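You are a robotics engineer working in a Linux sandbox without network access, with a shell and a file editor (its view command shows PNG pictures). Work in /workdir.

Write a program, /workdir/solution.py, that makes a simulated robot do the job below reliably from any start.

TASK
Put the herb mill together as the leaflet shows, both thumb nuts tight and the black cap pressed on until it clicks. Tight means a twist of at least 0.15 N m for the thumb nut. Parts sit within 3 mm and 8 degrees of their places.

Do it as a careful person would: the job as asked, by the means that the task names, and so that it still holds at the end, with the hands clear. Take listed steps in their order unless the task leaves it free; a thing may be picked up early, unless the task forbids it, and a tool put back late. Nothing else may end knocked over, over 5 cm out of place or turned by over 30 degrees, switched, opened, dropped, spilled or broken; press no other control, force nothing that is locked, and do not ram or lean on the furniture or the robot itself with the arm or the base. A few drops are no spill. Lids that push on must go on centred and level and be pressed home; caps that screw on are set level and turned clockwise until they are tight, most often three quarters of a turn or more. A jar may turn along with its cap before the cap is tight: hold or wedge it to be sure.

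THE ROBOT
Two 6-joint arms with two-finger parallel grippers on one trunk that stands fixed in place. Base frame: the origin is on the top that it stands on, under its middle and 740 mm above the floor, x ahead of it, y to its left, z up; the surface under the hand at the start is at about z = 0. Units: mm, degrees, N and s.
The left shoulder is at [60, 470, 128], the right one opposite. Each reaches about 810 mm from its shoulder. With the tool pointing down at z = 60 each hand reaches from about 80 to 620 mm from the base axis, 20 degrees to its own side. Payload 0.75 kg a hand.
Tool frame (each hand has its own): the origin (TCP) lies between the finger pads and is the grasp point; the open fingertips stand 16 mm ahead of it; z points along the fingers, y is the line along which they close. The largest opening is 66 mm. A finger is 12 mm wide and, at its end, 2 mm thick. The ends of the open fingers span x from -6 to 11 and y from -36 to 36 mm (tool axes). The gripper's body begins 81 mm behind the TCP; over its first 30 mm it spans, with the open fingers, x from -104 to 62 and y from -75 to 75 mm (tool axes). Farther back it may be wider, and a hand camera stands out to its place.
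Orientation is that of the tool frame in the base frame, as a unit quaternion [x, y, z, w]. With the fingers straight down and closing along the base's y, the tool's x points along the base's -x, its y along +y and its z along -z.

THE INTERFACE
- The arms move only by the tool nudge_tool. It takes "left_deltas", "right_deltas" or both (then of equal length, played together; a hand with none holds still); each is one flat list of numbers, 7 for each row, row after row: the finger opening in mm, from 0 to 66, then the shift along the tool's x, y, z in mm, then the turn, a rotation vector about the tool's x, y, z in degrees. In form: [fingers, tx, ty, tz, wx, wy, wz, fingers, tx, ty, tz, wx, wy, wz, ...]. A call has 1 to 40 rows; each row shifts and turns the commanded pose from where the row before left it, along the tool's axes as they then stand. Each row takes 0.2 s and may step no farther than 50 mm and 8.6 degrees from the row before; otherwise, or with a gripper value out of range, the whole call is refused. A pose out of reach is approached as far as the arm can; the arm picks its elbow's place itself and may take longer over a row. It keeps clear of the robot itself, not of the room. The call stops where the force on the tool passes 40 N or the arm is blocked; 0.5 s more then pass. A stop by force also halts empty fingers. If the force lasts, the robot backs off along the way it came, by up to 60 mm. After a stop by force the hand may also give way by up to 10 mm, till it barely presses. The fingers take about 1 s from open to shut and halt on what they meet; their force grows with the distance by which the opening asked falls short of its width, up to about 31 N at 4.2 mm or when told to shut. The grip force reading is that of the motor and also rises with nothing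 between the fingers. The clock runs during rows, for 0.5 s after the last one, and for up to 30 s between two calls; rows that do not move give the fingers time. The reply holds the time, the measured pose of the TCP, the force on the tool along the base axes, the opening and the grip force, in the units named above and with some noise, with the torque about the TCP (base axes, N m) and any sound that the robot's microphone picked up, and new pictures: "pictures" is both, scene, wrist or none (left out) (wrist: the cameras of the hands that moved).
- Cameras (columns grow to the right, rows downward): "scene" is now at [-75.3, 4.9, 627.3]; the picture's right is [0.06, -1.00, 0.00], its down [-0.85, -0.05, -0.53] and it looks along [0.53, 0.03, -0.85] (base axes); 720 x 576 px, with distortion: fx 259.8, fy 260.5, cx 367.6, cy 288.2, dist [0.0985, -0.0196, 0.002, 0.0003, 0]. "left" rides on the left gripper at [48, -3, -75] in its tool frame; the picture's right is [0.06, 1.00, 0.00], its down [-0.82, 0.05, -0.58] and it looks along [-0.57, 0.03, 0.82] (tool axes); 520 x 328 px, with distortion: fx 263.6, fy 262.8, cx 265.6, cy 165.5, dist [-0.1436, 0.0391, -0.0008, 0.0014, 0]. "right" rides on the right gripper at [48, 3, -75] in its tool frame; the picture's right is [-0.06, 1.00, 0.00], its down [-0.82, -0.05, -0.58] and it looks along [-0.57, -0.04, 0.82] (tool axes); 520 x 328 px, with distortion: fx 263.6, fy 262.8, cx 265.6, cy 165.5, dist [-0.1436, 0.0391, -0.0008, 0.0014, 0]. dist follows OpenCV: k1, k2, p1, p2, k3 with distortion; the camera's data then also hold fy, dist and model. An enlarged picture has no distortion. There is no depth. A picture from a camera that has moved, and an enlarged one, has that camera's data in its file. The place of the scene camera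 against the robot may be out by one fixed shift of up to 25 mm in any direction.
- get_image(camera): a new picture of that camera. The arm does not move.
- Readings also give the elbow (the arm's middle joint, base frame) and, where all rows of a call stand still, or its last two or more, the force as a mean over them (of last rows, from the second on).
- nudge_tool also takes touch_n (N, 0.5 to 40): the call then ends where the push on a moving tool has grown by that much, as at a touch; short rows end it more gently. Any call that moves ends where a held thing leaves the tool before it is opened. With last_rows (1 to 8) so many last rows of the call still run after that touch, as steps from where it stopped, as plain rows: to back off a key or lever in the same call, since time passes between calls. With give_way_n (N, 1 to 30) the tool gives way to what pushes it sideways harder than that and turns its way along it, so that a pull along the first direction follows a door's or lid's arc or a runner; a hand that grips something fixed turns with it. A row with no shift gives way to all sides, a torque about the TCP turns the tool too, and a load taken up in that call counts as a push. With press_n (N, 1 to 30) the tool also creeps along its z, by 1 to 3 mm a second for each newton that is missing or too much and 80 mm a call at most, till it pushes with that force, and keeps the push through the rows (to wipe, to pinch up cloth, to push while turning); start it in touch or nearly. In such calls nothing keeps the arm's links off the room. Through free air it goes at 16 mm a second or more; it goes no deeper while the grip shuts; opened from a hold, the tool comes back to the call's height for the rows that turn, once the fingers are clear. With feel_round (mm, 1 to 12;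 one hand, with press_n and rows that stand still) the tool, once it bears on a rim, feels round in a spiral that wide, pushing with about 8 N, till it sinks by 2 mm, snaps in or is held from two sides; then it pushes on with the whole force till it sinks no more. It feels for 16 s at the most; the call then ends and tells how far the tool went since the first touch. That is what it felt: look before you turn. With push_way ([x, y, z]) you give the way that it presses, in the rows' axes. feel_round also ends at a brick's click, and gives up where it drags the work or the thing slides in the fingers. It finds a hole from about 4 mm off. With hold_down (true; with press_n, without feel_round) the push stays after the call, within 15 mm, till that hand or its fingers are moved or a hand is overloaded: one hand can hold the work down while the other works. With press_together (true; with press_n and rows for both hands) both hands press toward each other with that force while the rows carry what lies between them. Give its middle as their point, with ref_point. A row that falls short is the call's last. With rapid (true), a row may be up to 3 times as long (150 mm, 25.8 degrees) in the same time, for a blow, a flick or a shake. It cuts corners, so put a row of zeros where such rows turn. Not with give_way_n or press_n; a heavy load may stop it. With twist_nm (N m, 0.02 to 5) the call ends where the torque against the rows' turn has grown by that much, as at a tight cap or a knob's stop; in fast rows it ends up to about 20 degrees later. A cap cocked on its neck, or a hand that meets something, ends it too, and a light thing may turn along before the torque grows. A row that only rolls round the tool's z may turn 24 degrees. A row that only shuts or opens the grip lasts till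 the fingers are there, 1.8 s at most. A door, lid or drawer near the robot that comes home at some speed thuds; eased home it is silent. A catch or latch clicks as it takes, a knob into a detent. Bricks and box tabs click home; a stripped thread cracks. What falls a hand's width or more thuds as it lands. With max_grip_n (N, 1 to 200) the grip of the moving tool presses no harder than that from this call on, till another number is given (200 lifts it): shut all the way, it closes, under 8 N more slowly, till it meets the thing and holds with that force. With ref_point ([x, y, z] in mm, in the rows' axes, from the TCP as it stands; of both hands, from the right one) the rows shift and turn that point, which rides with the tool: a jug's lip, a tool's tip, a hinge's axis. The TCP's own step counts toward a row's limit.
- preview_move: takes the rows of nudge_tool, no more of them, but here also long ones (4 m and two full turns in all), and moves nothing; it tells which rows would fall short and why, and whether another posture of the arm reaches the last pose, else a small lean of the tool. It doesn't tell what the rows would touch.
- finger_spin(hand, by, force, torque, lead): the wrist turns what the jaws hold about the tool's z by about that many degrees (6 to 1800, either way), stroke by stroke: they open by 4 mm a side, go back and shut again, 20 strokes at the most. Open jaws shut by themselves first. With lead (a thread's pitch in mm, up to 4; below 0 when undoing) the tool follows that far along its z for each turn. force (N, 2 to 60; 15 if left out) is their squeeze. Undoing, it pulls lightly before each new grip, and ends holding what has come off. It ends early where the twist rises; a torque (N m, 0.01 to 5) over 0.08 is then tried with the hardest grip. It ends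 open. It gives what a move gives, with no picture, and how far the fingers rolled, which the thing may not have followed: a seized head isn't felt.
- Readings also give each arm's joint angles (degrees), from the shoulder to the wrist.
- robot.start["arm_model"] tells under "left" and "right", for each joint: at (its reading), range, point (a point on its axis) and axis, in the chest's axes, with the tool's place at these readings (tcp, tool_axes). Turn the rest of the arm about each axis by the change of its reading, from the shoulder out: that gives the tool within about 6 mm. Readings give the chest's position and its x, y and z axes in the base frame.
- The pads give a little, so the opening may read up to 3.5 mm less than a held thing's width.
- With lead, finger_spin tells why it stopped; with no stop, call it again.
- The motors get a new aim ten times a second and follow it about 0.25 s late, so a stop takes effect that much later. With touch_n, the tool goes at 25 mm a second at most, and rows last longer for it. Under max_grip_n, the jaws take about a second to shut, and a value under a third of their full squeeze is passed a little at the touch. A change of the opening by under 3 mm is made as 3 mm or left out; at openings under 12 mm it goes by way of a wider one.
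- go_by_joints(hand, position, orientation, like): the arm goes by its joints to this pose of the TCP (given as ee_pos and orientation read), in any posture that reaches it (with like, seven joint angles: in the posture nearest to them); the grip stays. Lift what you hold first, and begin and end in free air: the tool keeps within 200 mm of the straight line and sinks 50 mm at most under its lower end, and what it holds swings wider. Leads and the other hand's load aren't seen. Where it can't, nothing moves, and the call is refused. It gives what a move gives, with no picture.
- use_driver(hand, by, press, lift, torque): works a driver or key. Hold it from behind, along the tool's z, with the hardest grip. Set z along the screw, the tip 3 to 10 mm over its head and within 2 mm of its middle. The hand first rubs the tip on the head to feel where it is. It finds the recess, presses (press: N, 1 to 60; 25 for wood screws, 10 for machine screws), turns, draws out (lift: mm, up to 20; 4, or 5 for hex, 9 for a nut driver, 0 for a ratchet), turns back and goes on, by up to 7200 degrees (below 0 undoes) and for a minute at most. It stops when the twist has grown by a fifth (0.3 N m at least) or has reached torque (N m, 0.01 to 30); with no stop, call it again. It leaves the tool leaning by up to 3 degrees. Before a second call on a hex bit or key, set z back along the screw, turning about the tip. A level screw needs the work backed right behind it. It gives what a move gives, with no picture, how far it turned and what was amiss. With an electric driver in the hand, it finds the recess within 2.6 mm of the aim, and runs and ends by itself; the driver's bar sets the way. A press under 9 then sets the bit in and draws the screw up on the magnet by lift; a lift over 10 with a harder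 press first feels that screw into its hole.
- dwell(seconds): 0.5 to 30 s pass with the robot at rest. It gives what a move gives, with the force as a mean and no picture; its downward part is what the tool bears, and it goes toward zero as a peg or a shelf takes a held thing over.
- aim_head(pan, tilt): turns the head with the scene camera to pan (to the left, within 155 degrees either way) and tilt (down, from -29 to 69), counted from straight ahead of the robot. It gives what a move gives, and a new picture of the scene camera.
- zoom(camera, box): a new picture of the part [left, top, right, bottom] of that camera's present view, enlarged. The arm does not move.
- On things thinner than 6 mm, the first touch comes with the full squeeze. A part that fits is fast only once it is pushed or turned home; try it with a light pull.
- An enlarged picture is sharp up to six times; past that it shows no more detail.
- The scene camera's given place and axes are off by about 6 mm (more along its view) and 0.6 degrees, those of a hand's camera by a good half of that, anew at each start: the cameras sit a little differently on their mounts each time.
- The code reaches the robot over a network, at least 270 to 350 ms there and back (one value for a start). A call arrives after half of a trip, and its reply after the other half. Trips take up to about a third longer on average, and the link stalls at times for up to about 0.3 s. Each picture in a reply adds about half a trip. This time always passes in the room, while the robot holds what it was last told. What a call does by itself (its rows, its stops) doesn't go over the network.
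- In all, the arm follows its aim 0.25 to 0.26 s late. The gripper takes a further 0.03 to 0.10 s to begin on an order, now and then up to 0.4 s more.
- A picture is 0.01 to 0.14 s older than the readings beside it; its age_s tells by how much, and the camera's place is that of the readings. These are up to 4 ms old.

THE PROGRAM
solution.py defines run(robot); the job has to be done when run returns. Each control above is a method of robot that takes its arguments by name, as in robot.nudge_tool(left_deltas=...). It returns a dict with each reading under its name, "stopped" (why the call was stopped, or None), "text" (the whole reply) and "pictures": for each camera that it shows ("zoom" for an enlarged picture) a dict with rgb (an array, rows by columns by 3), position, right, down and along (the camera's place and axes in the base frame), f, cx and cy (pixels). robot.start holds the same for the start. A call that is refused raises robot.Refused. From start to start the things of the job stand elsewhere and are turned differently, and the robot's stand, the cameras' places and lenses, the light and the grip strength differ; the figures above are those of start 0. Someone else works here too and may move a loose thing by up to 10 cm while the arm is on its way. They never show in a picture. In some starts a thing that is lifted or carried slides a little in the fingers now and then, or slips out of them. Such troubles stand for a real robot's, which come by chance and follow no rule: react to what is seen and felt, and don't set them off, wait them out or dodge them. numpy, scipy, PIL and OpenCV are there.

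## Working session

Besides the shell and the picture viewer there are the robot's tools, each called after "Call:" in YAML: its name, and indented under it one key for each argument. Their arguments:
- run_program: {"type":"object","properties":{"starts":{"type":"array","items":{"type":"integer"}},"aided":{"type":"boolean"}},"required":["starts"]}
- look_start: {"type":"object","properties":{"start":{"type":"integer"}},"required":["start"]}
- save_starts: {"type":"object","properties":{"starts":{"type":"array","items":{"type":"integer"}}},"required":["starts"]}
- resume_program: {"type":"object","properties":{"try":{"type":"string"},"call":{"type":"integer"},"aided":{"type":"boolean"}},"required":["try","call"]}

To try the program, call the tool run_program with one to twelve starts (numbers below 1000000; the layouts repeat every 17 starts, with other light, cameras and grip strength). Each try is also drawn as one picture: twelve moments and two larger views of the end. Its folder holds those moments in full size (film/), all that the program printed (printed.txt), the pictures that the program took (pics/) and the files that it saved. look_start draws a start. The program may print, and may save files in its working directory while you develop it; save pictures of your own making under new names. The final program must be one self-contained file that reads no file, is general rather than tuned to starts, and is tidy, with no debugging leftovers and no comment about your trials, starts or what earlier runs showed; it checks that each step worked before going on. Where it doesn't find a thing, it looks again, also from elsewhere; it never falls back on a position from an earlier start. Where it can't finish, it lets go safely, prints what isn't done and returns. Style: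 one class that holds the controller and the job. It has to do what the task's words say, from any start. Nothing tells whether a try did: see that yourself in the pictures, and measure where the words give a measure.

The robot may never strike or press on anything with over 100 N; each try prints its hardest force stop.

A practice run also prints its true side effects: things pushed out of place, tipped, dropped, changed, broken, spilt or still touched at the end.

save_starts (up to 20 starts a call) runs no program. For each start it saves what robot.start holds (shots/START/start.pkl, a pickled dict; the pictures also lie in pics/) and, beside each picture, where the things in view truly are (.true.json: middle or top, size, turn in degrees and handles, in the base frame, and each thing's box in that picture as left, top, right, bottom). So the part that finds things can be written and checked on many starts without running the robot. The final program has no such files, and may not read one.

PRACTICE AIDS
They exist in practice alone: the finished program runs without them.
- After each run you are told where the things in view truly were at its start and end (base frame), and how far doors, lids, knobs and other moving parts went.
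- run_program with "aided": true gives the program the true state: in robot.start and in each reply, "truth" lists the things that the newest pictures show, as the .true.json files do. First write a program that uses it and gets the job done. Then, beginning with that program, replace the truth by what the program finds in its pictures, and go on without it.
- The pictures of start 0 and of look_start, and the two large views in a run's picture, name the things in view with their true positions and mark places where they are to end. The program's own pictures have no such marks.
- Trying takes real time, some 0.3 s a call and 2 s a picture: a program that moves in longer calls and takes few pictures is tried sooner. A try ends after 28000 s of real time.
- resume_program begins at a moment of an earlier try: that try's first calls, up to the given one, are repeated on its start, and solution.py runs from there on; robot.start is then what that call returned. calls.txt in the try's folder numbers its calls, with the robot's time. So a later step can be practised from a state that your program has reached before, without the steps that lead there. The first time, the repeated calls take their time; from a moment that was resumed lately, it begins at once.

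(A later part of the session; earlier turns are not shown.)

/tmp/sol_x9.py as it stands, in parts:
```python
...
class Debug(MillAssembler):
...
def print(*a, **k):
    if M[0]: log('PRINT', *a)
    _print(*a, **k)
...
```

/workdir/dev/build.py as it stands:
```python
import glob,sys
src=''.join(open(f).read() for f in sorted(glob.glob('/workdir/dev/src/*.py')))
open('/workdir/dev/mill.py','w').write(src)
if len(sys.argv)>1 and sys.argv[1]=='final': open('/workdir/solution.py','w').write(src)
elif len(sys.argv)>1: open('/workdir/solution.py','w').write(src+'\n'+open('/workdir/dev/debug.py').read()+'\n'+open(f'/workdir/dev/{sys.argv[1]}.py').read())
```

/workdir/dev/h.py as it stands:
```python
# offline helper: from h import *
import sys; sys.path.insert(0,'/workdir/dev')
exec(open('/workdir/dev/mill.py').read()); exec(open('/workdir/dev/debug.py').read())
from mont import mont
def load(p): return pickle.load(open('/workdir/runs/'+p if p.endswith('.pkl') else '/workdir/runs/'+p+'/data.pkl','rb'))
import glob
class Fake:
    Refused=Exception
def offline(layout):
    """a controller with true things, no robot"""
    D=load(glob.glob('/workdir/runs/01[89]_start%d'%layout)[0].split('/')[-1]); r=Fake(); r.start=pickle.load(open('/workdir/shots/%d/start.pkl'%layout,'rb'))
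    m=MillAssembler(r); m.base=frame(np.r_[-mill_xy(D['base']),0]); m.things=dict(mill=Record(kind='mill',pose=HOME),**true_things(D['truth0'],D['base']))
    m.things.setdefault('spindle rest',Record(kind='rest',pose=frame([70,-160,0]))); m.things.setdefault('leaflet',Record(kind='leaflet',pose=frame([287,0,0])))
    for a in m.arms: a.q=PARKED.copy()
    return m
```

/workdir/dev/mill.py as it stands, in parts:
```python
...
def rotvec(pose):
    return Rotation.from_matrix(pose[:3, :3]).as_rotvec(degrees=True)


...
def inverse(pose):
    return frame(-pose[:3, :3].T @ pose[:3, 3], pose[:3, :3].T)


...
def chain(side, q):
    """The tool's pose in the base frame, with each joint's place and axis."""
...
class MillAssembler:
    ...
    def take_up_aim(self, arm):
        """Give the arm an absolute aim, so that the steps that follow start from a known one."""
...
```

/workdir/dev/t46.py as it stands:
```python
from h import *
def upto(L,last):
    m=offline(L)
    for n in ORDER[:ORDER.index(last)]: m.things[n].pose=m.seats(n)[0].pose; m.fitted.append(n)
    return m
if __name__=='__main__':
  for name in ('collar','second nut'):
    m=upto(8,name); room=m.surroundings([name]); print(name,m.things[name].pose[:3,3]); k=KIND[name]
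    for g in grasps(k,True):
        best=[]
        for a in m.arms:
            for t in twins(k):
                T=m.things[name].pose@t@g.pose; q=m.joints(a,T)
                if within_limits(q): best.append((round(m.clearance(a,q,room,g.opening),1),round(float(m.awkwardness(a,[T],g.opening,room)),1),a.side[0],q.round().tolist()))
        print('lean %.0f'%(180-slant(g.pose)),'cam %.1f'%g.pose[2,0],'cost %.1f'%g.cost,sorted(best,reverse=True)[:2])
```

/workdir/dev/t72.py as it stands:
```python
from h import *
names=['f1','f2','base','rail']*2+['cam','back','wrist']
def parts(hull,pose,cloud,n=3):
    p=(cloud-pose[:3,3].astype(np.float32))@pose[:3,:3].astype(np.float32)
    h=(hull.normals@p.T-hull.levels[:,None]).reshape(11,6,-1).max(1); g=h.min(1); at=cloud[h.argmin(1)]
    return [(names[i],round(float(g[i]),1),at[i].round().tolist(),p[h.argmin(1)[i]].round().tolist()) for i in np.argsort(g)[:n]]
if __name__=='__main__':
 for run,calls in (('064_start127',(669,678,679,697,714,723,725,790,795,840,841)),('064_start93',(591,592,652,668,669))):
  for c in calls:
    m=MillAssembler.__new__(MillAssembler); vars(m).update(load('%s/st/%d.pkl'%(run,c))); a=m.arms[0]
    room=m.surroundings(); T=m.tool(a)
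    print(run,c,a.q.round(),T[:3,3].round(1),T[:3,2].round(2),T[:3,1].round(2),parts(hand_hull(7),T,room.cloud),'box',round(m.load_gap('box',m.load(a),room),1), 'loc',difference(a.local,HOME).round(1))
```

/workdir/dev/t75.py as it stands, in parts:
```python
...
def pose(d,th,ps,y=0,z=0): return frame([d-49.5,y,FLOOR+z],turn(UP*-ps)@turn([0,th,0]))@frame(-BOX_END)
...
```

```bash
cd /workdir/dev; cat src/85_rest.py; cat t78.py; cat t69.py
```

```text
    # -------------------------------------- the cap, the box and the crank

    def press_on(self, name):
        """Set the cap on the spindle and press harder and harder until it clicks."""
        arm, seat = self.carry_over(name, grasps("cap"))
        self.snapped = False
        self.enter(arm, seat, SEATS["cap"][1][0], ("feel",))
        for force in (8, 13, 18, 23, 28, 33):
            if not self.snapped:
                self.follow(arm, [arm.q], push=UP * -force, still=3)
        self.follow(arm, [arm.q], free=False)
        self.let_go(arm, arm.held.grasp.opening)
        if not self.snapped:
            raise Trouble("the cap did not click")
        self.confirm(arm, name, seat)

    def shove(self, arm, tool_at, depth, end, step, limit):
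        """Move the box deeper in steps, pushing harder, up to the limit, where it does not give.

        tool_at gives the tool's pose for each depth of the box. Returns the depth that was reached.
        """
        force = 0.0
        while depth < end - 1 and force <= limit:
            goal = min(depth + step, end)
            self.follow(arm, [self.joints(arm, tool_at(goal))], push=AHEAD * force)
            reached = goal + (carry(self.tool(arm), UP * 16) - carry(tool_at(goal), UP * 16))[0]
            force = force + 1.2 if reached < depth + 1.5 else max(0.0, force - 0.1 * max(0, reached - goal))
            depth = reached
        self.follow(arm, [arm.q], free=False)
        return depth

    def feed(self, arm, depth, slope):
        """Rest the rear end of the held box on the mill's foot, and slide it this far into the slot."""
        nosed, start = frame(axes=turn([0, 0.7 * (not slope), 0])), -7 - 13 * abs(slope)
        for aside in (0, 3, -3, 0, 6, -6):
            ready = frame(LEFT * aside) @ slot(start, slope) @ nosed
            self.bring(arm, raised(ready, 5), free=False)
            self.check_load(arm)
            self.settle(arm, raised(ready, 4) @ inverse(arm.held.pose), carry(arm.held.pose, BOX_END), 1.0)
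            self.descend(arm, ready[2, 3] - 2, 0.5)
            height = (carry(self.load(arm), BOX_END) - carry(ready, BOX_END))[2] if slope else self.height(arm, ready)
            offset = frame([0, aside, np.clip(height + 0.3, -2, 3)])
            reached = self.shove(arm, lambda at: offset @ slot(at, slope) @ nosed @ inverse(arm.held.pose),
                                 start, depth, 3.5, 7)
            if reached > 10:
                return
            self.bring(arm, offset @ slot(start - 2, slope), free=False)
        raise Trouble("the box does not go into its slot")

    def plan_push(self, name, depth):
        """The best hand for pushing the box home from this depth, and the tool's pose for each depth."""
        def course(first, last):
            swing = difference(last, first)[3:]
            return lambda at: slot(at) @ touching_knob(
                turn(swing * np.clip((at - depth) / max(BOX_DEPTH - depth, 10), 0, 1)) @ first[:3, :3])

        room, best = self.surroundings([name]), Record(cost=np.inf)
        tools = [touching_knob(pointing(yaw, lean) @ turn(UP * roll)) for yaw, lean, roll in
                 product(range(-105, 106, 15), range(10, 61, 10), range(0, 360, 90)) if pointing(yaw, lean)[0, 2] < 0.55]
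        for arm in self.arms:
            starts, ends = (sorted([(self.awkwardness(arm, [slot(at) @ tool], 0, room) + self.misgiving(name, arm, tool), k)
                                    for k, tool in enumerate(tools)])[:25] for at in (depth - 6, BOX_DEPTH + 6))
            for (near, a), (far, b) in product(starts, ends):
                cost = near + far + norm(difference(tools[b], tools[a])[3:]) / 15
                if cost < best.cost:
                    tool_at = course(tools[a], tools[b])
                    if self.awkwardness(arm, list(map(tool_at, np.linspace(depth, BOX_DEPTH, 9))), 0, room) < np.inf:
                        best = Record(arm=arm, tool_at=tool_at, cost=cost)
        if best.cost == np.inf:
            raise Stuck("no hand can push the box home")
        return best.arm, best.tool_at

    def plan_cramped_push(self, name, depth):
        """The same for an open hand that comes from the side, leaning over the mill no more than its shoulder needs."""
        def tool(at, back):
            axes = turn([0, back, 0]) @ pointing(-90 * side, 22 + 0.22 * back) @ turn(UP * -side * (81 + 2 * back))
            return slot(at) @ touching_knob(axes, 33 * side)

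        def tool_at(at):
            spare = [joint_room(self.joints(arm, tool(at, back)))[0] for back in backs]
            return tool(at, np.interp(-LEEWAY[0] / 3, spare, backs))

        arm, backs, room = self.arms[int(self.base[1, 3] > 0)], range(-2, 35, 4), self.surroundings([name])
        side = SIDES[arm.side]
        if any(self.clearance(arm, self.joints(arm, tool_at(at)), room, 66) < -1
               for at in np.linspace(depth - 6, BOX_DEPTH - 1, 9)):
            raise Stuck("no hand can push the box home")
        return arm, tool_at

    def push_home(self, name):
        """Push the box in by its knob with the fingers, until it goes no farther."""
        box = self.things[name]
        depth = box.pose[0, 3] - slot(0)[0, 3]
        arm, tool_at = (self.plan_cramped_push if self.cramped else self.plan_push)(name, depth)
        limit = min(2.5 + 2 * self.cramped + 1.2 * sum(tried.name == name for tried in self.tried), 7)
        self.tried.append(Record(name=name, side=arm.side, way=tool_at(depth)[:3, 2]))
        self.park(self.other(arm))
        self.set_fingers(arm, 66 * self.cramped)
        self.travel(arm, tool_at(depth - 6) @ frame(UP * -45))
        view = self.orient(arm, carry(box.pose, CLOUDS["box"]))
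        others = view.screens + [(self.assembly(), HOME)]
        seen = refine(view, "box", polish(view, "box", box.pose, 8, 3, others).pose, others, (3, 3, 3, 1, 1, 2))
        miss = carry(seen.pose if seen.quality > 0.55 else box.pose, KNOB) - carry(slot(depth), KNOB)
        depth, miss = depth + miss[0], frame(miss * [0, 1, 1])
        self.slide(arm, miss @ tool_at(depth - 6), 4)
        self.settle(arm, miss @ tool_at(depth - 6), UP * 16, 1.5)
        depth = self.shove(arm, lambda at: miss @ tool_at(at), depth - 6, BOX_DEPTH + 8, 7, limit)
        box.pose = slot(min(depth, BOX_DEPTH))
        self.slide(arm, miss @ tool_at(depth - 14), 4, free=False)
        self.let_go(arm, max(arm.opening, 8))
        self.set_fingers(arm, 66)
        self.park(arm)
        self.search_slot(name)

    def box_seats(self, name):
        """The depths to which the box may be fed into its slot: level if a hand can do that, else on a slope."""
        def seats(slopes, depths):
            return [Record(pose=slot(depth, slope), slope=slope, depth=depth, cost=150 / depth + 20 * abs(slope),
                           passes=[slot(-12 - 16 * abs(slope), slope), raised(slot(-12 - 16 * abs(slope), slope), 30),
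                                   *[slot(at, slope) for at in range(-16, 41, 8) if slope]])
                    for slope, depth in product(slopes, depths)]

        self.cramped = self.cramped or not self.holds(name, seats([0], [16]), grasps("box"))
        if self.cramped:
            return seats(np.arange(0.6, 1.45, 0.05) * np.sign(-self.base[1, 3]), (42, 50))
        return seats([0], (16, 24, 36, 48))

    def slide_in(self, name):
        """Feed the box into its slot as far as the hand has room, and push it home."""
        seats = self.box_seats(name)
        if not in_slot(self.things[name].pose, 8):
            plan = self.fetch(name, seats, grasps("box"))
            arm, seat = plan.arm, plan.seat
            self.travel(arm, seat.passes[1] @ inverse(arm.held.pose))
            self.orient(arm)
            self.bring(arm, raised(seat.passes[0], 8), free=False)
            self.feed(arm, seat.depth, seat.slope)
            self.let_go(arm, plan.grasp.opening)
        if not in_slot(self.things[name].pose, BOX_DEPTH - 1.5):
            self.push_home(name)
        if name not in self.things or not in_slot(self.things[name].pose, BOX_DEPTH - 1.5):
            raise Trouble("the box is not home")
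        self.fitted.append(name)

    def crank_offset(self, seat):
        """Look which way the fitted crank points, and tell the turn that it is short of its seat."""
        crank = self.things["crank"] = Record(kind="crank", pose=seat)
        view = self.orient(None)
        others = self.in_the_way(view, seat[:3, 3], ["crank"])
        found = refine(view, "crank", polish(view, "crank", seat, 1, 180, others, seat).pose, others, (0.6, 0.6, 1, 2, 2, 3))
        if found.quality < 0.5:
            raise Trouble("the crank does not show on the spindle")
        crank.pose = found.pose
        return wrap(heading(seat[:3, 0]) - heading(found.pose[:3, 0]))

    def point_crank(self, again):
        """Turn the crank by its knob until it points as in the leaflet, if it has swung aside."""
        seat = self.seats("crank")[0].pose
        choices = [grasp for grasp in grasps("crank", True) if grasp.width > 20 and slant(grasp.pose) > 140]
        for _ in range(7):
            self.clear_hands()
            offset = self.crank_offset(seat)
            if abs(offset) < 4:
                return
            crank = self.things["crank"]
            arc = [upright([0, 0, 0], angle) for angle in np.linspace(0, np.clip(offset, -60, 60), 13)]
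            holds = self.holds("crank", [seat_at(*[swing @ crank.pose for swing in arc[::-4]])], choices)
            plan = self.best_hold("crank", holds, crank.pose, self.surroundings(["crank"]))
            if not plan:
                raise Stuck("no hand can reach the crank's knob")
            self.approach("crank", plan)
            self.set_fingers(plan.arm, 0)
            self.follow(plan.arm, [self.joints(plan.arm, swing @ self.tool(plan.arm)) for swing in arc], free=False)
            crank.pose = arc[-1] @ crank.pose
            self.let_go(plan.arm, plan.grasp.opening)
        raise Trouble("the crank does not stay as it is turned")
from h import *
from t72 import parts
m=MillAssembler.__new__(MillAssembler); vars(m).update(load('064_start93/st/cap.pkl')); a=m.arms[0]; print(a.errors, a.local[:3,3], m.base[:3,3], heading(m.base[:3,0]))
m.cramped=True; room=m.surroundings(['box'])
for G in grasps('box'):
  if G.width<10 and G.pose[1,2]<0 and G.pose[2,0]>0 and 30<180-slant(G.pose)<50:
   for s in (.9,1,1.1,1.2,1.3):
    o=''
    for d in (-30,-16,0,16,32,42):
        q=m.joints(a,slot(d,s)@G.pose); o+=' %d:g%.1f q%.1f'%(d,m.gap(a,q,room,20),q[0])
    print(carry(G.pose,UP*12)[1].round(),round(180-slant(G.pose)),s,o,q.round(),parts(hand_hull(20),m.tool(a,q),room.cloud,1))
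from t46 import *
from t72 import parts
import sys,time
for off in map(float,sys.argv[1:]):
  m=upto(8,'box'); a=m.arms[0]; a.errors[3]=-off; a.errors[6:9]=[4,2.3,.3]; t=time.time(); s='off %.1f:'%off; room=m.surroundings(['box'])
  S=m.box_seats('box'); E=m.holds('box',S,grasps('box'))
  for e in E[:3]:
    s+='\n [y%.0f lean %.0f s%.2f d%d c%.0f]'%(carry(e.grasp.pose,UP*12)[1],180-slant(e.grasp.pose),e.seat.slope,e.seat.depth,e.cost)
    for d in range(-24,e.seat.depth+1,8):
        q=m.joints(a,slot(d,e.seat.slope)@e.grasp.pose); s+=' %d:g%.0f q%.1f'%(d,m.gap(a,q,room,7),q[0])
    s+=str(q.round())
  for d in (34,42,50,70):
    try: op=66; arm,w=m.plan_cramped_push('box',d); s+='\n   push %d'%d+' %s %s '%tuple(m.joints(arm,w(x)).round(1) for x in (d,86))+str([round(m.gap(arm,m.joints(arm,w(x)),room,op),1) for x in np.linspace(d-6,87,8)])+str([round(float(m.joints(arm,w(x))[0]),1) for x in np.linspace(d-6,96,8)])+str(parts(hand_hull(op),w(87),room.cloud,2))
    except Trouble: s+='\n   NOPUSH %d'%d
  print(s,'%.0fs'%(time.time()-t),flush=True)
```

```bash
cd /workdir/dev; python3 t78.py 2>&1 | cut -c1-250 | head -20; python3 t69.py 3.6 1.2 2>&1 | cut -c1-400; grep -h -r "meet the robot" /workdir/runs/*/calls.txt /workdir/runs/*/log.txt 2>/dev/null | cut -c1-300 | head; cat debug.py
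```

```text
[ 7.23  1.42 -1.38 -1.45 -0.19  0.16  4.    2.28  0.28  1.77  1.09 -6.56  0.08 -0.34  0.04] [0. 0. 0.] [-199.21  -76.87    0.  ] -0.061418305100997925
-14.0 49 0.9  -30:g9.8 q77.3 -16:g10.5 q78.2 0:g8.0 q79.4 16:g4.5 q79.4 32:g1.5 q79.3 42:g-2.8 q79.2 [ 79.   3. 141. 127.  14.  40.] [('rail', -2.8, [-11.0, 64.0, 96.0], [-11.0, -74.0, -83.0])]
-14.0 49 1  -30:g9.5 q75.2 -16:g7.9 q76.4 0:g5.9 q78.1 16:g3.7 q78.4 32:g0.7 q78.7 42:g-3.5 q78.9 [ 79.   3. 140. 125.  15.  41.] [('rail', -3.5, [-11.0, 64.0, 96.0], [-11.0, -73.0, -83.0])]
-14.0 49 1.1  -30:g6.1 q73.2 -16:g5.5 q74.7 0:g4.6 q76.8 16:g2.8 q77.5 32:g-0.2 q78.2 42:g-3.7 q78.6 [ 79.   3. 140. 123.  15.  43.] [('rail', -3.7, [-11.0, 64.0, 96.0], [-11.0, -73.0, -83.0])]
-14.0 49 1.2  -30:g2.2 q71.4 -16:g3.0 q73.0 0:g3.6 q75.5 16:g1.9 q76.5 32:g-1.2 q77.6 42:g-4.3 q78.2 [ 78.   3. 140. 121.  15.  44.] [('rail', -4.3, [-10.0, 65.0, 96.0], [-12.0, -73.0, -84.0])]
-14.0 49 1.3  -30:g-1.3 q69.7 -16:g0.6 q71.5 0:g2.4 q74.2 16:g1.3 q75.6 32:g-2.4 q77.0 42:g-5.0 q77.9 [ 78.   3. 140. 120.  16.  46.] [('rail', -5.0, [-10.0, 65.0, 96.0], [-12.0, -72.0, -84.0])]
-14.0 42 0.9  -30:g11.6 q78.3 -16:g7.3 q79.1 0:g3.3 q80.3 16:g-0.7 q80.2 32:g-3.0 q80.1 42:g-3.7 q80.0 [ 80.   2. 136.  80.   9.  87.] [('rail', -3.7, [-14.0, 34.0, 126.0], [20.0, -71.0, -83.0])]
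-14.0 42 1  -30:g7.0 q76.3 -16:g4.2 q77.4 0:g1.6 q79.0 16:g-1.0 q79.3 32:g-3.4 q79.6 42:g-4.0 q79.7 [ 80.   2. 136.  79.   9.  88.] [('rail', -4.0, [-11.0, 35.0, 126.0], [19.0, -73.0, -84.0])]
-14.0 42 1.1  -30:g2.6 q74.5 -16:g1.2 q75.8 0:g-0.4 q77.8 16:g-2.6 q78.4 32:g-3.4 q79.0 42:g-4.7 q79.4 [ 79.   2. 136.  78.  10.  88.] [('rail', -4.7, [-11.0, 35.0, 126.0], [19.0, -72.0, -84.0])]
-14.0 42 1.2  -30:g-1.8 q72.8 -16:g-1.9 q74.3 0:g-1.8 q76.5 16:g-2.7 q77.5 32:g-4.0 q78.5 42:g-4.7 q79.1 [ 79.   2. 136.  78.  10.  89.] [('rail', -4.7, [-11.0, 35.0, 126.0], [19.0, -72.0, -84.0])]
-14.0 42 1.3  -30:g-6.3 q71.2 -16:g-4.8 q72.8 0:g-2.8 q75.4 16:g-4.2 q76.6 32:g-4.5 q78.0 42:g-4.7 q78.8 [ 79.   2. 136.  77.  11.  89.] [('rail', -4.7, [-11.0, 35.0, 126.0], [18.0, -71.0, -84.0])]
0.0 42 0.9  -30:g13.0 q76.8 -16:g10.6 q77.8 0:g8.4 q79.1 16:g5.5 q79.2 32:g4.0 q79.3 42:g2.2 q79.3 [ 79.  -0. 139.  83.   9.  84.] [('f1', 2.2, [-54.0, 68.0, 67.0], [-34.0, -32.0, -50.0])]
0.0 42 1  -30:g9.0 q74.6 -16:g8.0 q76.0 0:g6.7 q77.8 16:g4.1 q78.2 32:g3.8 q78.7 42:g2.4 q79.0 [ 79.  -0. 139.  82.  10.  84.] [('f1', 2.4, [-54.0, 68.0, 67.0], [-34.0, -32.0, -50.0])]
0.0 42 1.1  -30:g5.2 q72.7 -16:g5.6 q74.2 0:g4.7 q76.4 16:g3.8 q77.3 32:g3.0 q78.1 42:g2.0 q78.6 [ 79.  -0. 139.  81.  10.  85.] [('f1', 2.0, [-54.0, 63.0, 67.0], [-31.0, -31.0, -47.0])]
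0.0 42 1.2  -30:g1.0 q70.9 -16:g3.1 q72.6 0:g3.9 q75.1 16:g2.4 q76.3 32:g2.7 q77.5 42:g1.6 q78.3 [ 78.  -0. 139.  80.  11.  85.] [('f1', 1.6, [-54.0, 63.0, 67.0], [-31.0, -31.0, -46.0])]
0.0 42 1.3  -30:g-2.5 q69.2 -16:g0.3 q71.0 0:g2.7 q73.9 16:g2.3 q75.3 32:g2.4 q76.9 42:g1.2 q77.9 [ 78.  -0. 138.  80.  11.  86.] [('f1', 1.2, [-54.0, 63.0, 67.0], [-31.0, -30.0, -46.0])]
-14.0 35 0.9  -30:g11.6 q79.4 -16:g6.5 q80.2 0:g2.3 q81.2 16:g-1.7 q81.1 32:g-4.1 q81.0 42:g-5.4 q80.9 [ 81.   3. 131.  32.  13. 135.] [('rail', -5.4, [-14.0, 34.0, 126.0], [8.0, -71.0, -84.0])]
-14.0 35 1  -30:g7.0 q77.6 -16:g3.1 q78.6 0:g0.6 q80.0 16:g-2.6 q80.2 32:g-4.2 q80.5 42:g-5.4 q80.6 [ 81.   2. 131.  33.  14. 134.] [('rail', -5.4, [-14.0, 34.0, 126.0], [8.0, -70.0, -84.0])]
-14.0 35 1.1  -30:g2.3 q75.9 -16:g-0.1 q77.1 0:g-1.1 q78.9 16:g-3.1 q79.4 32:g-5.1 q80.0 42:g-5.4 q80.3 [ 80.   2. 131.  35.  14. 132.] [('rail', -5.4, [-14.0, 34.0, 126.0], [8.0, -70.0, -84.0])]
-14.0 35 1.2  -30:g-2.3 q74.3 -16:g-2.7 q75.7 0:g-2.8 q77.8 16:g-4.5 q78.6 32:g-5.1 q79.5 42:g-5.4 q80.0 [ 80.   2. 131.  36.  15. 131.] [('rail', -5.4, [-14.0, 34.0, 126.0], [8.0, -69.0, -84.0])]
off 3.6:
   NOPUSH 34
   NOPUSH 42
   NOPUSH 50
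   NOPUSH 70 7s
off 1.2:
 [y0 lean 42 s0.95 d42 c47] -24:g10 q73.9 -16:g9 q74.6 -8:g9 q75.3 0:g7 q76.1 8:g6 q76.3 16:g5 q76.4 24:g4 q76.6 32:g4 q76.7 40:g3 q76.8[ 77.  -1. 139.  82.  11.  82.]
   push 34 [ 76.6   4.  135.2  64.7  35.   81.6] [ 76.3   2.2 132.   12.4  23.2  55.6] [4.1, 8.7, 6.5, 4.5, 3.8, np.float64(3.6), np.float64(2.8), 0.9][76.5, 76.2, 76.2, 76.2, 76.2, 76.3, 76.3, 75.9][('f1', 0.9, [-54.0, 9.0, 67.0], [-20.0, -38.0, -22.0]), ('f2', 3.2, [-54.0, 9.0, 61.0], [-20.0, -36.0, -16.0])]
   push 42 [ 76.2   2.9 134.8  54.1  30.9  71.4] [ 76.3   2.2 132.   12.4  23.2  55.6] [8.3, 6.4, 5.9, 3.1, 3.7, np.float64(3.2), np.float64(2.9), 0.9][76.3, 76.3, 76.3, 76.3, 76.3, 76.3, 76.3, 75.9][('f1', 0.9, [-54.0, 9.0, 67.0], [-20.0, -38.0, -22.0]), ('f2', 3.2, [-54.0, 9.0, 61.0], [-20.0, -36.0, -16.0])]
   push 50 [ 76.3   2.5 134.5  46.7  28.3  66.2] [ 76.3   2.2 132.   12.4  23.2  55.6] [5.8, 6.1, 3.5, 3.5, np.float64(4.0), np.float64(2.9), np.float64(3.0), 0.9][76.3, 76.3, 76.1, 76.4, 76.2, 76.4, 76.4, 75.9][('f1', 0.9, [-54.0, 9.0, 67.0], [-20.0, -38.0, -22.0]), ('f2', 3.2, [-54.0, 9.0, 61.0], [-20.0, -36.0, -16.0])]
   push 70 [ 76.3   2.  133.4  29.5  24.6  59. ] [ 76.3   2.2 132.   12.4  23.2  55.6] [2.8, 4.3, np.float64(3.5), np.float64(3.0), np.float64(2.8), np.float64(3.0), 1.8, 0.9][76.4, 76.3, 76.2, 76.3, 76.4, 76.3, 76.2, 75.9][('f1', 0.9, [-54.0, 9.0, 67.0], [-20.0, -38.0, -22.0]), ('f2', 3.2, [-54.0, 9.0, 61.0], [-20.0, -36.0, -16.0])] 16s
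  #17 nudge_tool left hand out of reach, approached as far as the arm can: row 29 (row 29: the arm would meet the robot's body; short by 3.0 mm and 2.0 degrees)
  #641 nudge_tool left hand out of reach, approached as far as the arm can: row 5 (row 5: the arm would meet the robot's body; short by 1.0 mm and 4.0 degrees)
  #643 nudge_tool left hand out of reach, approached as far as the arm can: row 1 (row 1: the arm would meet the robot's body; short by 13.0 mm and 2.0 degrees)
# ---- development only
import pickle, time, traceback, json, os
from PIL import Image
np.set_printoptions(precision=2, suppress=True, linewidth=200)
LOG = None
def log(*a):
    global LOG
    if LOG is None: LOG = open('log.txt', 'a')
    LOG.write(' '.join(map(str, a)) + '\n'); LOG.flush()
def draw(view, items, scale=1):
    im = cv2.resize(view.rgb, None, fx=scale, fy=scale, interpolation=cv2.INTER_CUBIC)
    for k, (cam, s, T, others) in enumerate(items):
        i = outline(view, cam, s, T, others)
        for u, v in (project(view, carry(inverse(cam) @ T, s.points[i])) + .5) * scale - .5:
            im[int(round(v)), int(round(u))] = [(255, 0, 255), (0, 255, 255), (255, 255, 0)][k % 3]
    return im
class Debug(MillAssembler):
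    n = 0; lastview = None; snapped = False
    def call(self, control, **k):
        r = super().call(control, **k); self.n += 1
        if 'truth' in r: self.state['truth'] = r['truth']
        odd = [l for l in r['text'].split('\n') if not l.startswith(('clock', 'left_', 'right_', 'chest', 'head pan', 'left joints', 'right joints')) and not (l.startswith('stops so far'))]
        if control not in ('zoom', 'get_image', 'aim_head') and odd: log('  #%d' % self.n, control, ' | '.join(odd)[:400])
        return r
    def look(self, *a, **k):
        v = super().look(*a, **k); v.n = self.n; return v
    def show(self, tag, view, items):
        Image.fromarray(draw(view, items)).save(f'o{view.n:04d}_{tag}.jpg', quality=88)
    def keep(self, name, **k):
        pickle.dump(k, open(name + '.pkl', 'wb'))
def slim(v):
    return {k: x for k, x in vars(v).items() if k not in ('tone', 'maps', 'screens', 'depth')}
def fat(d):
    v = Record(**d); v.tone = np.log(cv2.GaussianBlur(v.rgb.astype(np.float32), (0, 0), 0.9) + 25); v.maps = {}; v.screens = []; v.depth = None; return v
KINDS = {'mill box': 'box', 'burr spindle': 'spindle', 'burr ring': 'ring', 'mill hopper': 'hopper', 'hopper lid': 'lid', 'setting collar': 'collar',
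         'crank handle': 'crank', 'thumb nut': 'nut', 'spindle cap': 'cap', 'spindle rest': 'rest', 'leaflet': 'leaflet'}
def mill_xy(base):
    p = inverse(base)[:2, 3]
    return np.array(min([(350, 30), (350, 80), (300, 30), (300, 80), (200, 80), (200, 30), (250, 30), (250, 80)], key=lambda c: norm(p - c)), float)
def true_things(truth, base):
    out = {}; c = mill_xy(base)
    for t in (truth['things'] if isinstance(truth, dict) else truth):
        kind = KINDS.get(t['name'])
        if not kind: continue
        yaw = t['yaw'] + {'box': 90, 'leaflet': 90}.get(kind, 0)
        pose = upright([t['centre'][0] - c[0], t['centre'][1] - c[1], t['foot_top_z'][0]], yaw)
        if kind == 'crank': pose = pose @ frame([-29.5, 0, 0])
        name = {'nut': 'first nut', 'rest': 'spindle rest'}.get(kind, kind); name = name if name not in out else {'nut': 'second nut'}.get(kind, kind + '2')
        out[name] = Record(kind=kind, pose=pose, tilt=t.get('tilt'))
    return out
def brief(T): return '%s t%.1f y%.1f' % (np.array2string(T[:3, 3], precision=1), slant(T), heading(T[:3, 0]))
import sys
_refine, _resect, M = refine, resect, [None]
def _tag():
    f = sys._getframe(2)
    return (f.f_back or f if f.f_code.co_name[0] == '<' else f).f_code.co_name
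def refine(view, kind, pose, others, *a, **k):
    f = _refine(view, kind, pose, others, *a, **k); tag = _tag(); m = M[0]
    if m and hasattr(view, 'n') and tag not in ('search', 'recognise', 'find_leaflet') and tag[0] != '<':
        m.show(tag, view, [(view.pose, SHAPES[kind], f.pose, others)])
        T = true_things(m.state.get('truth') or [], m.base); T = [t for t in T.values() if t.kind == kind]
        t = min(T, key=lambda t: norm(t.pose[:3, 3] - f.pose[:3, 3])) if T else None
        log(' #%d' % m.n, tag, kind, 'q %.2f/%.2f' % (f.quality, f.share), brief(f.pose), '| true %s t%s y%.0f' % (t.pose[:3, 3].round(), t.tilt, heading(t.pose[:3, 0])) if t else '')
    return f
def resect(view, camera, shape, reach, others=(), *a, **k):
    f = _resect(view, camera, shape, reach, others, *a, **k); tag = _tag(); m = M[0]
    if m and tag == 'orient':
        m.show(tag, view, [(f.pose, shape, HOME, others)]); log(' #%d' % m.n, tag, 'q %.2f' % f.quality, difference(f.pose, view.pose))
    return f
def _truth(self, *names):
    T = true_things(self.state.get('truth') or [], self.base)
    log('   truth', {k: '%s yaw %.0f tilt %s' % (t.pose[:3, 3], heading(t.pose[:3, 0]), t.tilt) for k, t in T.items() if k in names})
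def _state(self, arm, tag=''):
    s = self.state; p = arm.side + '_'; f = lambda a: np.array2string(np.asarray(a, float), precision=1)
    log(' #%d' % self.n, tag, 't%.0f' % s['clock'], brief(self.load(arm)) if arm.held else 'tool ' + f(self.tool(arm)[:3, 3]), 'F', f(s[p + 'contact_force']), 'Mz %.2f' % s[p + 'ft_torque'][2], 'w', self.width(arm), 'lag', f(joints_for(arm.side, arm.aim) - arm.q))
    self.save(str(self.n), True)
def _save(self, tag, quiet=False):
    d = {k: v for k, v in vars(self).items() if k not in ('robot', 'state', 'lenses', 'nudge', 'assemble')}; d['lenses'] = {k: Record(f=v.f, c=v.c, size=v.size, dist=v.dist, pose=v.pose) for k, v in self.lenses.items()}
    os.makedirs('st', exist_ok=True); pickle.dump(d, open('st/%s.pkl' % tag, 'wb'))
    if not quiet: log('=== checkpoint', tag, 'call', self.n, 'clock', self.state['clock'], 'cpu %.0f' % time.process_time())
def restore(cls, robot, *paths):
    import glob
    def far(p):
        d = pickle.load(open(p, 'rb'))
        return sum(norm(chain(a.side, a.q).pose[:3, 3] - robot.start[a.side + '_ee_pos']) for a in d['arms'])
    path = min((f for p in paths for f in glob.glob('/workdir/runs/' + p + '.pkl')), key=far)[14:-4]; log('restored', path)
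    m = cls.__new__(cls); vars(m).update(pickle.load(open('/workdir/runs/' + path + '.pkl', 'rb'))); m.robot = robot; m.state = robot.start; M[0] = m; vars(m).setdefault("glances", []); return m
Debug.truth, Debug.tell, Debug.save = _truth, _state, _save
def _traced(name):
    def f(self, arm, *a, **k):
        r = getattr(MillAssembler, name)(self, arm, *a, **k)
        if hasattr(self, 'lenses'): self.tell(arm, name)
        return r
    setattr(Debug, name, f)
for _n in ('bring', 'settle', 'bear', 'let_go', 'descend'): _traced(_n)
def _grasp(self, name, plan):
    log('PLAN', name, plan.arm.side, 'cost %.1f' % plan.cost, 'lean %.0f' % (180 - slant(plan.grasp.pose)), 'to', plan.seat.pose[:3, 3].round(), 'w', plan.grasp.width, [self.joints(plan.arm, T @ plan.grasp.pose).round() for T in (self.things[name].pose, plan.seat.pose)])
    MillAssembler.grasp(self, name, plan)
Debug.grasp = _grasp
def _init(self, robot): MillAssembler.__init__(self, robot); M[0] = self
Debug.__init__ = _init
def prepare(robot):
    m = Debug(robot); m.find_mill(); m.survey(); log('missing', m.missing(), {k: round(float(t.quality), 2) for k, t in m.things.items() if k != 'mill'})
    for arm in m.arms: m.calibrate(arm); log(arm.side, arm.errors); m.park(arm)
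    m.find_all(); log('missing', m.missing()); m.ready = True; m.save('ready'); return m
_print = print
def print(*a, **k):
    if M[0]: log('PRINT', *a)
    _print(*a, **k)
def _fit_part(self, name, again):
    if name == 'spindle' and not again: log('missing', self.missing(), [a.errors for a in self.arms]); self.ready = True; self.save('ready')
    try: MillAssembler.fit_part(self, name, again)
    except (ValueError, LookupError): log(traceback.format_exc()); raise
    self.save(name.replace(' ', '_'))
def _search(self, coarse, fine, *a):
    before = set(self.things); MillAssembler.search(self, coarse, fine, *a); T = true_things(self.state.get('truth') or [], self.base)
    if 'ready' in vars(self):
        for k in set(self.things) - before:
            f = self.things[k]; t = min([t for t in T.values() if t.kind == f.kind], key=lambda t: norm(t.pose[:3, 3] - f.pose[:3, 3]), default=None)
            log(' #%d FOUND' % self.n, k, 'by hand' if fine.screens else 'by head', 'q %.2f/%.2f' % (f.quality, f.share), brief(f.pose), '| true %s t%s y%.0f' % (t.pose[:3, 3].round(), t.tilt, heading(t.pose[:3, 0])) if t else '')
            fine.n = self.n; self.show('found_' + f.kind, fine, [(fine.pose, SHAPES[f.kind], f.pose, fine.screens)])
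Debug.search = _search
def _take_stock(self, name):
    self.save('trouble%d' % self.n); MillAssembler.take_stock(self, name)
    log('STOCK', {k: brief(self.things[k].pose) for k in self.loose()}, 'missing', self.missing()); self.save('stock%d' % self.n)
Debug.fit_part, Debug.take_stock = _fit_part, _take_stock
def go(m, names=None):
    try:
        if names is not None: m.assemble = lambda: [m.persist('fit the ' + n, partial(m.fit_part, n)) for n in names if n not in m.fitted]
        m.work(); m.look(None); log('END', [(t['name'], t['centre'], t['yaw'], t.get('tilt')) for t in (lambda t: t['things'] if isinstance(t, dict) else t)(m.state.get('truth') or [])])
    except Exception: log(traceback.format_exc()); print('EXC')
def _follow(self, arm, path, push=None, **k):
    MillAssembler.follow(self, arm, path, push, **k)
    if push is not None and push[0]: log(' #%d' % self.n, 'push %.1f' % push[0], 'tip', carry(self.tool(arm), UP * 16).round(1), 'F', self.state[arm.side + '_contact_force'], 'q', arm.q.round())
Debug.follow = _follow
def _roll(self, arm, rows, **k):
    r = MillAssembler.roll(self, arm, rows, **k)
    if k: log(' #%d' % self.n, 'twist Mz %.2f' % self.state[arm.side + '_ft_torque'][2], 'lag %.2f' % (joints_for(arm.side, arm.aim) - arm.q)[5], 'grip', self.state[arm.side + '_finger_force'], 'STOP' if r else '')
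    return r
Debug.roll = _roll
```

```bash
cd /workdir/dev; cat > x17.py <<'E'
def run(robot):
    m=Debug(robot); a=m.arms[0]
    m.take_up_aim(a)
    for base in (np.array([70.,-1,139,82,20,82]),np.array([70.,2.2,132,12,23,55]),np.array([70.,4,135,65,35,82]),np.array([70.,-10,120,20,40,55]),np.array([70.,10,100,0,60,0])):
        for q1 in (74,76,77,78,79,80,82,85):
            q=base.copy(); q[0]=q1; pose=chain('left',q).pose
            step=inverse(a.aim)@pose
            try: r=robot.preview_move(left_deltas=[66,*step[:3,3].tolist(),*rotvec(step).tolist()]); t=r['text']
            except robot.Refused as e: t='REF '+str(e)
            print(q,pose[:3,3].round(),t[:260].replace('\n',' | '))
E
python3 build.py x17
```

```text
(no output)
```

Call:
run_program:
  starts: [8]

```text
start 8: the program ran to its end; ended at 18 s after 41 calls; force stops 0; side effects: none; picture: runs/067_start8/film.png
truly, at the start (base frame, mm): mill box middle [151.0, -98.0, 19.0], turned 86.0 degrees; burr spindle middle [98.0, -176.0, 58.0], turned -109.0 degrees; burr ring middle [339.0, -245.0, 10.0], turned 162.0 degrees; mill hopper middle [270.0, 404.0, 24.0], turned 25.0 degrees; hopper lid middle [90.0, 247.0, 8.0], turned 2.0 degrees; setting collar middle [55.0, 129.0, 5.0], turned -100.0 degrees; crank handle middle [257.0, -186.0, 17.0], turned 56.0 degrees; thumb nut middle [267.0, -281.0, 7.0], turned -22.0 degrees; thumb nut middle [2.0, -137.0, 7.0], turned 74.0 degrees; spindle cap middle [257.0, -385.0, 8.0], turned -115.0 degrees; leaflet middle [428.0, 77.0, 133.0], turned -93.0 degrees; spindle rest middle [270.0, -80.0, 11.0], turned -90.0 degrees; leaflet middle [741.0, 80.0, 133.0], turned 90.0 degrees
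truly, at the end (base frame, mm): mill box middle [151.0, -98.0, 19.0], turned 86.0 degrees; burr spindle middle [98.0, -176.0, 58.0], turned -109.0 degrees; burr ring middle [339.0, -245.0, 10.0], turned 162.0 degrees; mill hopper middle [270.0, 404.0, 24.0], turned 25.0 degrees; hopper lid middle [90.0, 247.0, 8.0], turned 2.0 degrees; setting collar middle [55.0, 129.0, 5.0], turned -100.0 degrees; crank handle middle [257.0, -186.0, 17.0], turned 56.0 degrees; thumb nut middle [267.0, -281.0, 7.0], turned -22.0 degrees; thumb nut middle [2.0, -137.0, 7.0], turned 74.0 degrees; spindle cap middle [257.0, -385.0, 8.0], turned -115.0 degrees; leaflet middle [428.0, 77.0, 133.0], turned -93.0 degrees; spindle rest middle [270.0, -80.0, 11.0], turned -90.0 degrees; leaflet middle [741.0, 80.0, 133.0], turned 90.0 degrees
ft hand would fall short: row 1 (row 1: the arm would meet the robot's body; short by 24.0 mm and 3.0 degrees; no clear posture reaches the last pose from here; it does with the tool turned by [-15.0, 3.0, 0.0] degrees about the base axes)
[ 82. -10. 120.  20.  40.  55.] [ 71.  77. 166.] left hand would fall short: row 1 (row 1: the arm would meet the robot's body; short by 39.0 mm and 5.0 degrees; no clear posture reaches the last pose from here; it does with the tool turned by [-8.0, 11.0, -6.0] degrees about the base axes)
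[ 85. -10. 120.  20.  40.  55.] [ 50.  77. 166.] left hand would fall short: row 1 (row 1: the arm would meet the robot's body; short by 60.0 mm and 7.0 degrees; no clear posture reaches the last pose from here; it does with the tool turned by [-7.0, 12.0, -6.0] degrees about the base axes)
[ 74.  10. 100.   0.  60.   0.] [178.  59. 114.] every row is in reach
[ 76.  10. 100.   0.  60.   0.] [163.  55. 114.] every row is in reach
[ 77.  10. 100.   0.  60.   0.] [156.  54. 114.] every row is in reach
[ 78.  10. 100.   0.  60.   0.] [149.  52. 114.] left hand would fall short: row 1 (row 1: the arm would meet the robot's body; short by 13.0 mm and 4.0 degrees; no clear posture reaches the last pose from here; it does with the tool turned by [-3.0, 14.0, -3.0] degrees about the base axes)
[ 79.  10. 100.   0.  60.   0.] [142.  51. 114.] left hand would fall short: row 1 (row 1: the arm would meet the robot's body; short by 22.0 mm and 7.0 degrees; no clear posture reaches the last pose from here; it does with the tool turned by [-3.0, 15.0, -3.0] degrees about the base axes)
[ 80.  10. 100.   0.  60.   0.] [134.  49. 114.] left hand would fall short: row 1 (row 1: the arm would meet the robot's body; short by 32.0 mm and 10.0 degrees; no clear posture reaches the last pose from here; it does with the tool turned by [-3.0, 15.0, -3.0] degrees about the base axes)
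[ 82.  10. 100.   0.  60.   0.] [119.  47. 114.] left hand would fall short: row 1 (row 1: the arm would meet the robot's body; short by 49.0 mm and 14.0 degrees; no clear posture reaches the last pose from here; it does with the tool turned by [-2.0, 15.0, -3.0] degrees about the base axes)
[ 85.  10. 100.   0.  60.   0.] [ 97.  44. 114.] left hand would fall short: row 1 (row 1: the arm would meet the robot's body; short by 74.0 mm and 22.0 degrees; no clear posture reaches the last pose from here; it does with the tool turned by [-3.0, 29.0, -5.0] degrees about the base axes)
```

```bash
cd /workdir/runs/067_start8; cut -c1-330 printed.txt
```

```text
[ 74.  -1. 139.  82.  20.  82.] [98. 92. 60.] every row is in reach
[ 76.  -1. 139.  82.  20.  82.] [85. 91. 60.] every row is in reach
[ 77.  -1. 139.  82.  20.  82.] [78. 91. 60.] every row is in reach
[ 78.  -1. 139.  82.  20.  82.] [72. 91. 60.] left hand would fall short: row 1 (row 1: the arm would meet the robot's body; short by 7.0 mm and 2.0 degrees; no clear posture reaches the last pose from here; it does with the tool turned by [-15.0, 3.0, 1.0] degrees about the base axes)
[ 79.  -1. 139.  82.  20.  82.] [65. 90. 60.] left hand would fall short: row 1 (row 1: the arm would meet the robot's body; short by 12.0 mm and 3.0 degrees; no clear posture reaches the last pose from here; it does with the tool turned by [-15.0, 4.0, 1.0] degrees about the base axes)
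[ 80.  -1. 139.  82.  20.  82.] [58. 90. 60.] left hand would fall short: row 1 (row 1: the arm would meet the robot's body; short by 18.0 mm and 4.0 degrees; no clear posture reaches the last pose from here; it does with the tool turned by [-9.0, 10.0, -6.0] degrees about the base axes)
[ 82.  -1. 139.  82.  20.  82.] [45. 91. 60.] left hand would fall short: row 1 (row 1: the arm would meet the robot's body; short by 29.0 mm and 7.0 degrees; no clear posture reaches the last pose from here; it does with the tool turned by [-8.0, 11.0, -6.0] degrees about the base axes)
[ 85.  -1. 139.  82.  20.  82.] [25. 92. 60.] left hand would fall short: row 1 (row 1: the arm would meet the robot's body; short by 47.0 mm and 10.0 degrees; no clear posture reaches the last pose from here; it does with the tool turned by [-8.0, 11.0, -6.0] degrees about the base axes)
[ 74.    2.2 132.   12.   23.   55. ] [145. 115.  33.] every row is in reach
[ 76.    2.2 132.   12.   23.   55. ] [132. 112.  33.] every row is in reach
[ 77.    2.2 132.   12.   23.   55. ] [126. 111.  33.] every row is in reach
[ 78.    2.2 132.   12.   23.   55. ] [120. 110.  33.] left hand would fall short: row 1 (row 1: the arm would meet the robot's body; short by 10.0 mm and 1.0 degrees; no clear posture reaches the last pose from here; it does with the tool turned by [-15.0, 3.0, -1.0] degrees about the base axes)
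[ 79.    2.2 132.   12.   23.   55. ] [114. 109.  33.] left hand would fall short: row 1 (row 1: the arm would meet the robot's body; short by 19.0 mm and 2.0 degrees; no clear posture reaches the last pose from here; it does with the tool turned by [-15.0, 3.0, -1.0] degrees about the base axes)
[ 80.    2.2 132.   12.   23.   55. ] [107. 108.  33.] left hand would fall short: row 1 (row 1: the arm would meet the robot's body; short by 28.0 mm and 2.0 degrees; no clear posture reaches the last pose from here; it does with the tool turned by [-15.0, 4.0, -1.0] degrees about the base axes)
[ 82.    2.2 132.   12.   23.   55. ] [ 95. 107.  33.] left hand would fall short: row 1 (row 1: the arm would meet the robot's body; short by 44.0 mm and 4.0 degrees; no clear posture reaches the last pose from here; it does with the tool turned by [-7.0, 12.0, -5.0] degrees about the base axes)
[ 85.    2.2 132.   12.   23.   55. ] [ 76. 105.  33.] left hand would fall short: row 1 (row 1: the arm would meet the robot's body; short by 67.0 mm and 6.0 degrees; no clear posture reaches the last pose from here; it does with the tool turned by [-6.0, 13.0, -5.0] degrees about the base axes)
[ 74.   4. 135.  65.  35.  82.] [ 56. 107.  41.] every row is in reach
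[ 76.   4. 135.  65.  35.  82.] [ 43. 107.  41.] every row is in reach
[ 77.   4. 135.  65.  35.  82.] [ 37. 108.  41.] every row is in reach
[ 78.   4. 135.  65.  35.  82.] [ 31. 108.  41.] left hand would fall short: row 1 (row 1: the arm would meet the robot's body; short by 10.0 mm and 2.0 degrees; no clear posture reaches the last pose from here; it does with the tool turned by [-12.0, 9.0, 2.0] degrees about the base axes)
[ 79.   4. 135.  65.  35.  82.] [ 24. 109.  41.] left hand would fall short: row 1 (row 1: the arm would meet the robot's body; short by 17.0 mm and 3.0 degrees; no clear posture reaches the last pose from here; it does with the tool turned by [-12.0, 9.0, 2.0] degrees about the base axes)
[ 80.   4. 135.  65.  35.  82.] [ 18. 109.  41.] left hand would fall short: row 1 (row 1: the arm would meet the robot's body; short by 25.0 mm and 4.0 degrees; no clear posture reaches the last pose from here; it does with the tool turned by [-12.0, 9.0, 2.0] degrees about the base axes)
[ 82.   4. 135.  65.  35.  82.] [  6. 111.  41.] left hand would fall short: row 1 (row 1: the arm would meet the robot's body; short by 42.0 mm and 7.0 degrees; no clear posture reaches the last pose from here; it does with the tool turned by [-12.0, 9.0, 2.0] degrees about the base axes)
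[ 85.   4. 135.  65.  35.  82.] [-13. 114.  41.] left hand would fall short: row 1 (row 1: the arm would meet the robot's body; short by 66.0 mm and 10.0 degrees; no clear posture reaches the last pose from here; it does with the tool turned by [-22.0, 20.0, 4.0] degrees about the base axes)
[ 74. -10. 120.  20.  40.  55.] [126.  82. 166.] every row is in reach
[ 76. -10. 120.  20.  40.  55.] [112.  80. 166.] every row is in reach
[ 77. -10. 120.  20.  40.  55.] [105.  79. 166.] every row is in reach
[ 78. -10. 120.  20.  40.  55.] [ 98.  78. 166.] left hand would fall short: row 1 (row 1: the arm would meet the robot's body; short by 10.0 mm and 1.0 degrees; no clear posture reaches the last pose from here; it does with the tool turned by [-15.0, 3.0, 0.0] degrees about the base axes)
[ 79. -10. 120.  20.  40.  55.] [ 92.  78. 166.] left hand would fall short: row 1 (row 1: the arm would meet the robot's body; short by 17.0 mm and 2.0 degrees; no clear posture reaches the last pose from here; it does with the tool turned by [-15.0, 3.0, 0.0] degrees about the base axes)
[ 80. -10. 120.  20.  40.  55.] [ 85.  77. 166.] left hand would fall short: row 1 (row 1: the arm would meet the robot's body; short by 24.0 mm and 3.0 degrees; no clear posture reaches the last pose from here; it does with the tool turned by [-15.0, 3.0, 0.0] degrees about the base axes)
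[ 82. -10. 120.  20.  40.  55.] [ 71.  77. 166.] left hand would fall short: row 1 (row 1: the arm would meet the robot's body; short by 39.0 mm and 5.0 degrees; no clear posture reaches the last pose from here; it does with the tool turned by [-8.0, 11.0, -6.0] degrees about the base axes)
[ 85. -10. 120.  20.  40.  55.] [ 50.  77. 166.] left hand would fall short: row 1 (row 1: the arm would meet the robot's body; short by 60.0 mm and 7.0 degrees; no clear posture reaches the last pose from here; it does with the tool turned by [-7.0, 12.0, -6.0] degrees about the base axes)
[ 74.  10. 100.   0.  60.   0.] [178.  59. 114.] every row is in reach
[ 76.  10. 100.   0.  60.   0.] [163.  55. 114.] every row is in reach
[ 77.  10. 100.   0.  60.   0.] [156.  54. 114.] every row is in reach
[ 78.  10. 100.   0.  60.   0.] [149.  52. 114.] left hand would fall short: row 1 (row 1: the arm would meet the robot's body; short by 13.0 mm and 4.0 degrees; no clear posture reaches the last pose from here; it does with the tool turned by [-3.0, 14.0, -3.0] degrees about the base axes)
[ 79.  10. 100.   0.  60.   0.] [142.  51. 114.] left hand would fall short: row 1 (row 1: the arm would meet the robot's body; short by 22.0 mm and 7.0 degrees; no clear posture reaches the last pose from here; it does with the tool turned by [-3.0, 15.0, -3.0] degrees about the base axes)
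[ 80.  10. 100.   0.  60.   0.] [134.  49. 114.] left hand would fall short: row 1 (row 1: the arm would meet the robot's body; short by 32.0 mm and 10.0 degrees; no clear posture reaches the last pose from here; it does with the tool turned by [-3.0, 15.0, -3.0] degrees about the base axes)
[ 82.  10. 100.   0.  60.   0.] [119.  47. 114.] left hand would fall short: row 1 (row 1: the arm would meet the robot's body; short by 49.0 mm and 14.0 degrees; no clear posture reaches the last pose from here; it does with the tool turned by [-2.0, 15.0, -3.0] degrees about the base axes)
[ 85.  10. 100.   0.  60.   0.] [ 97.  44. 114.] left hand would fall short: row 1 (row 1: the arm would meet the robot's body; short by 74.0 mm and 22.0 degrees; no clear posture reaches the last pose from here; it does with the tool turned by [-3.0, 29.0, -5.0] degrees about the base axes)
```

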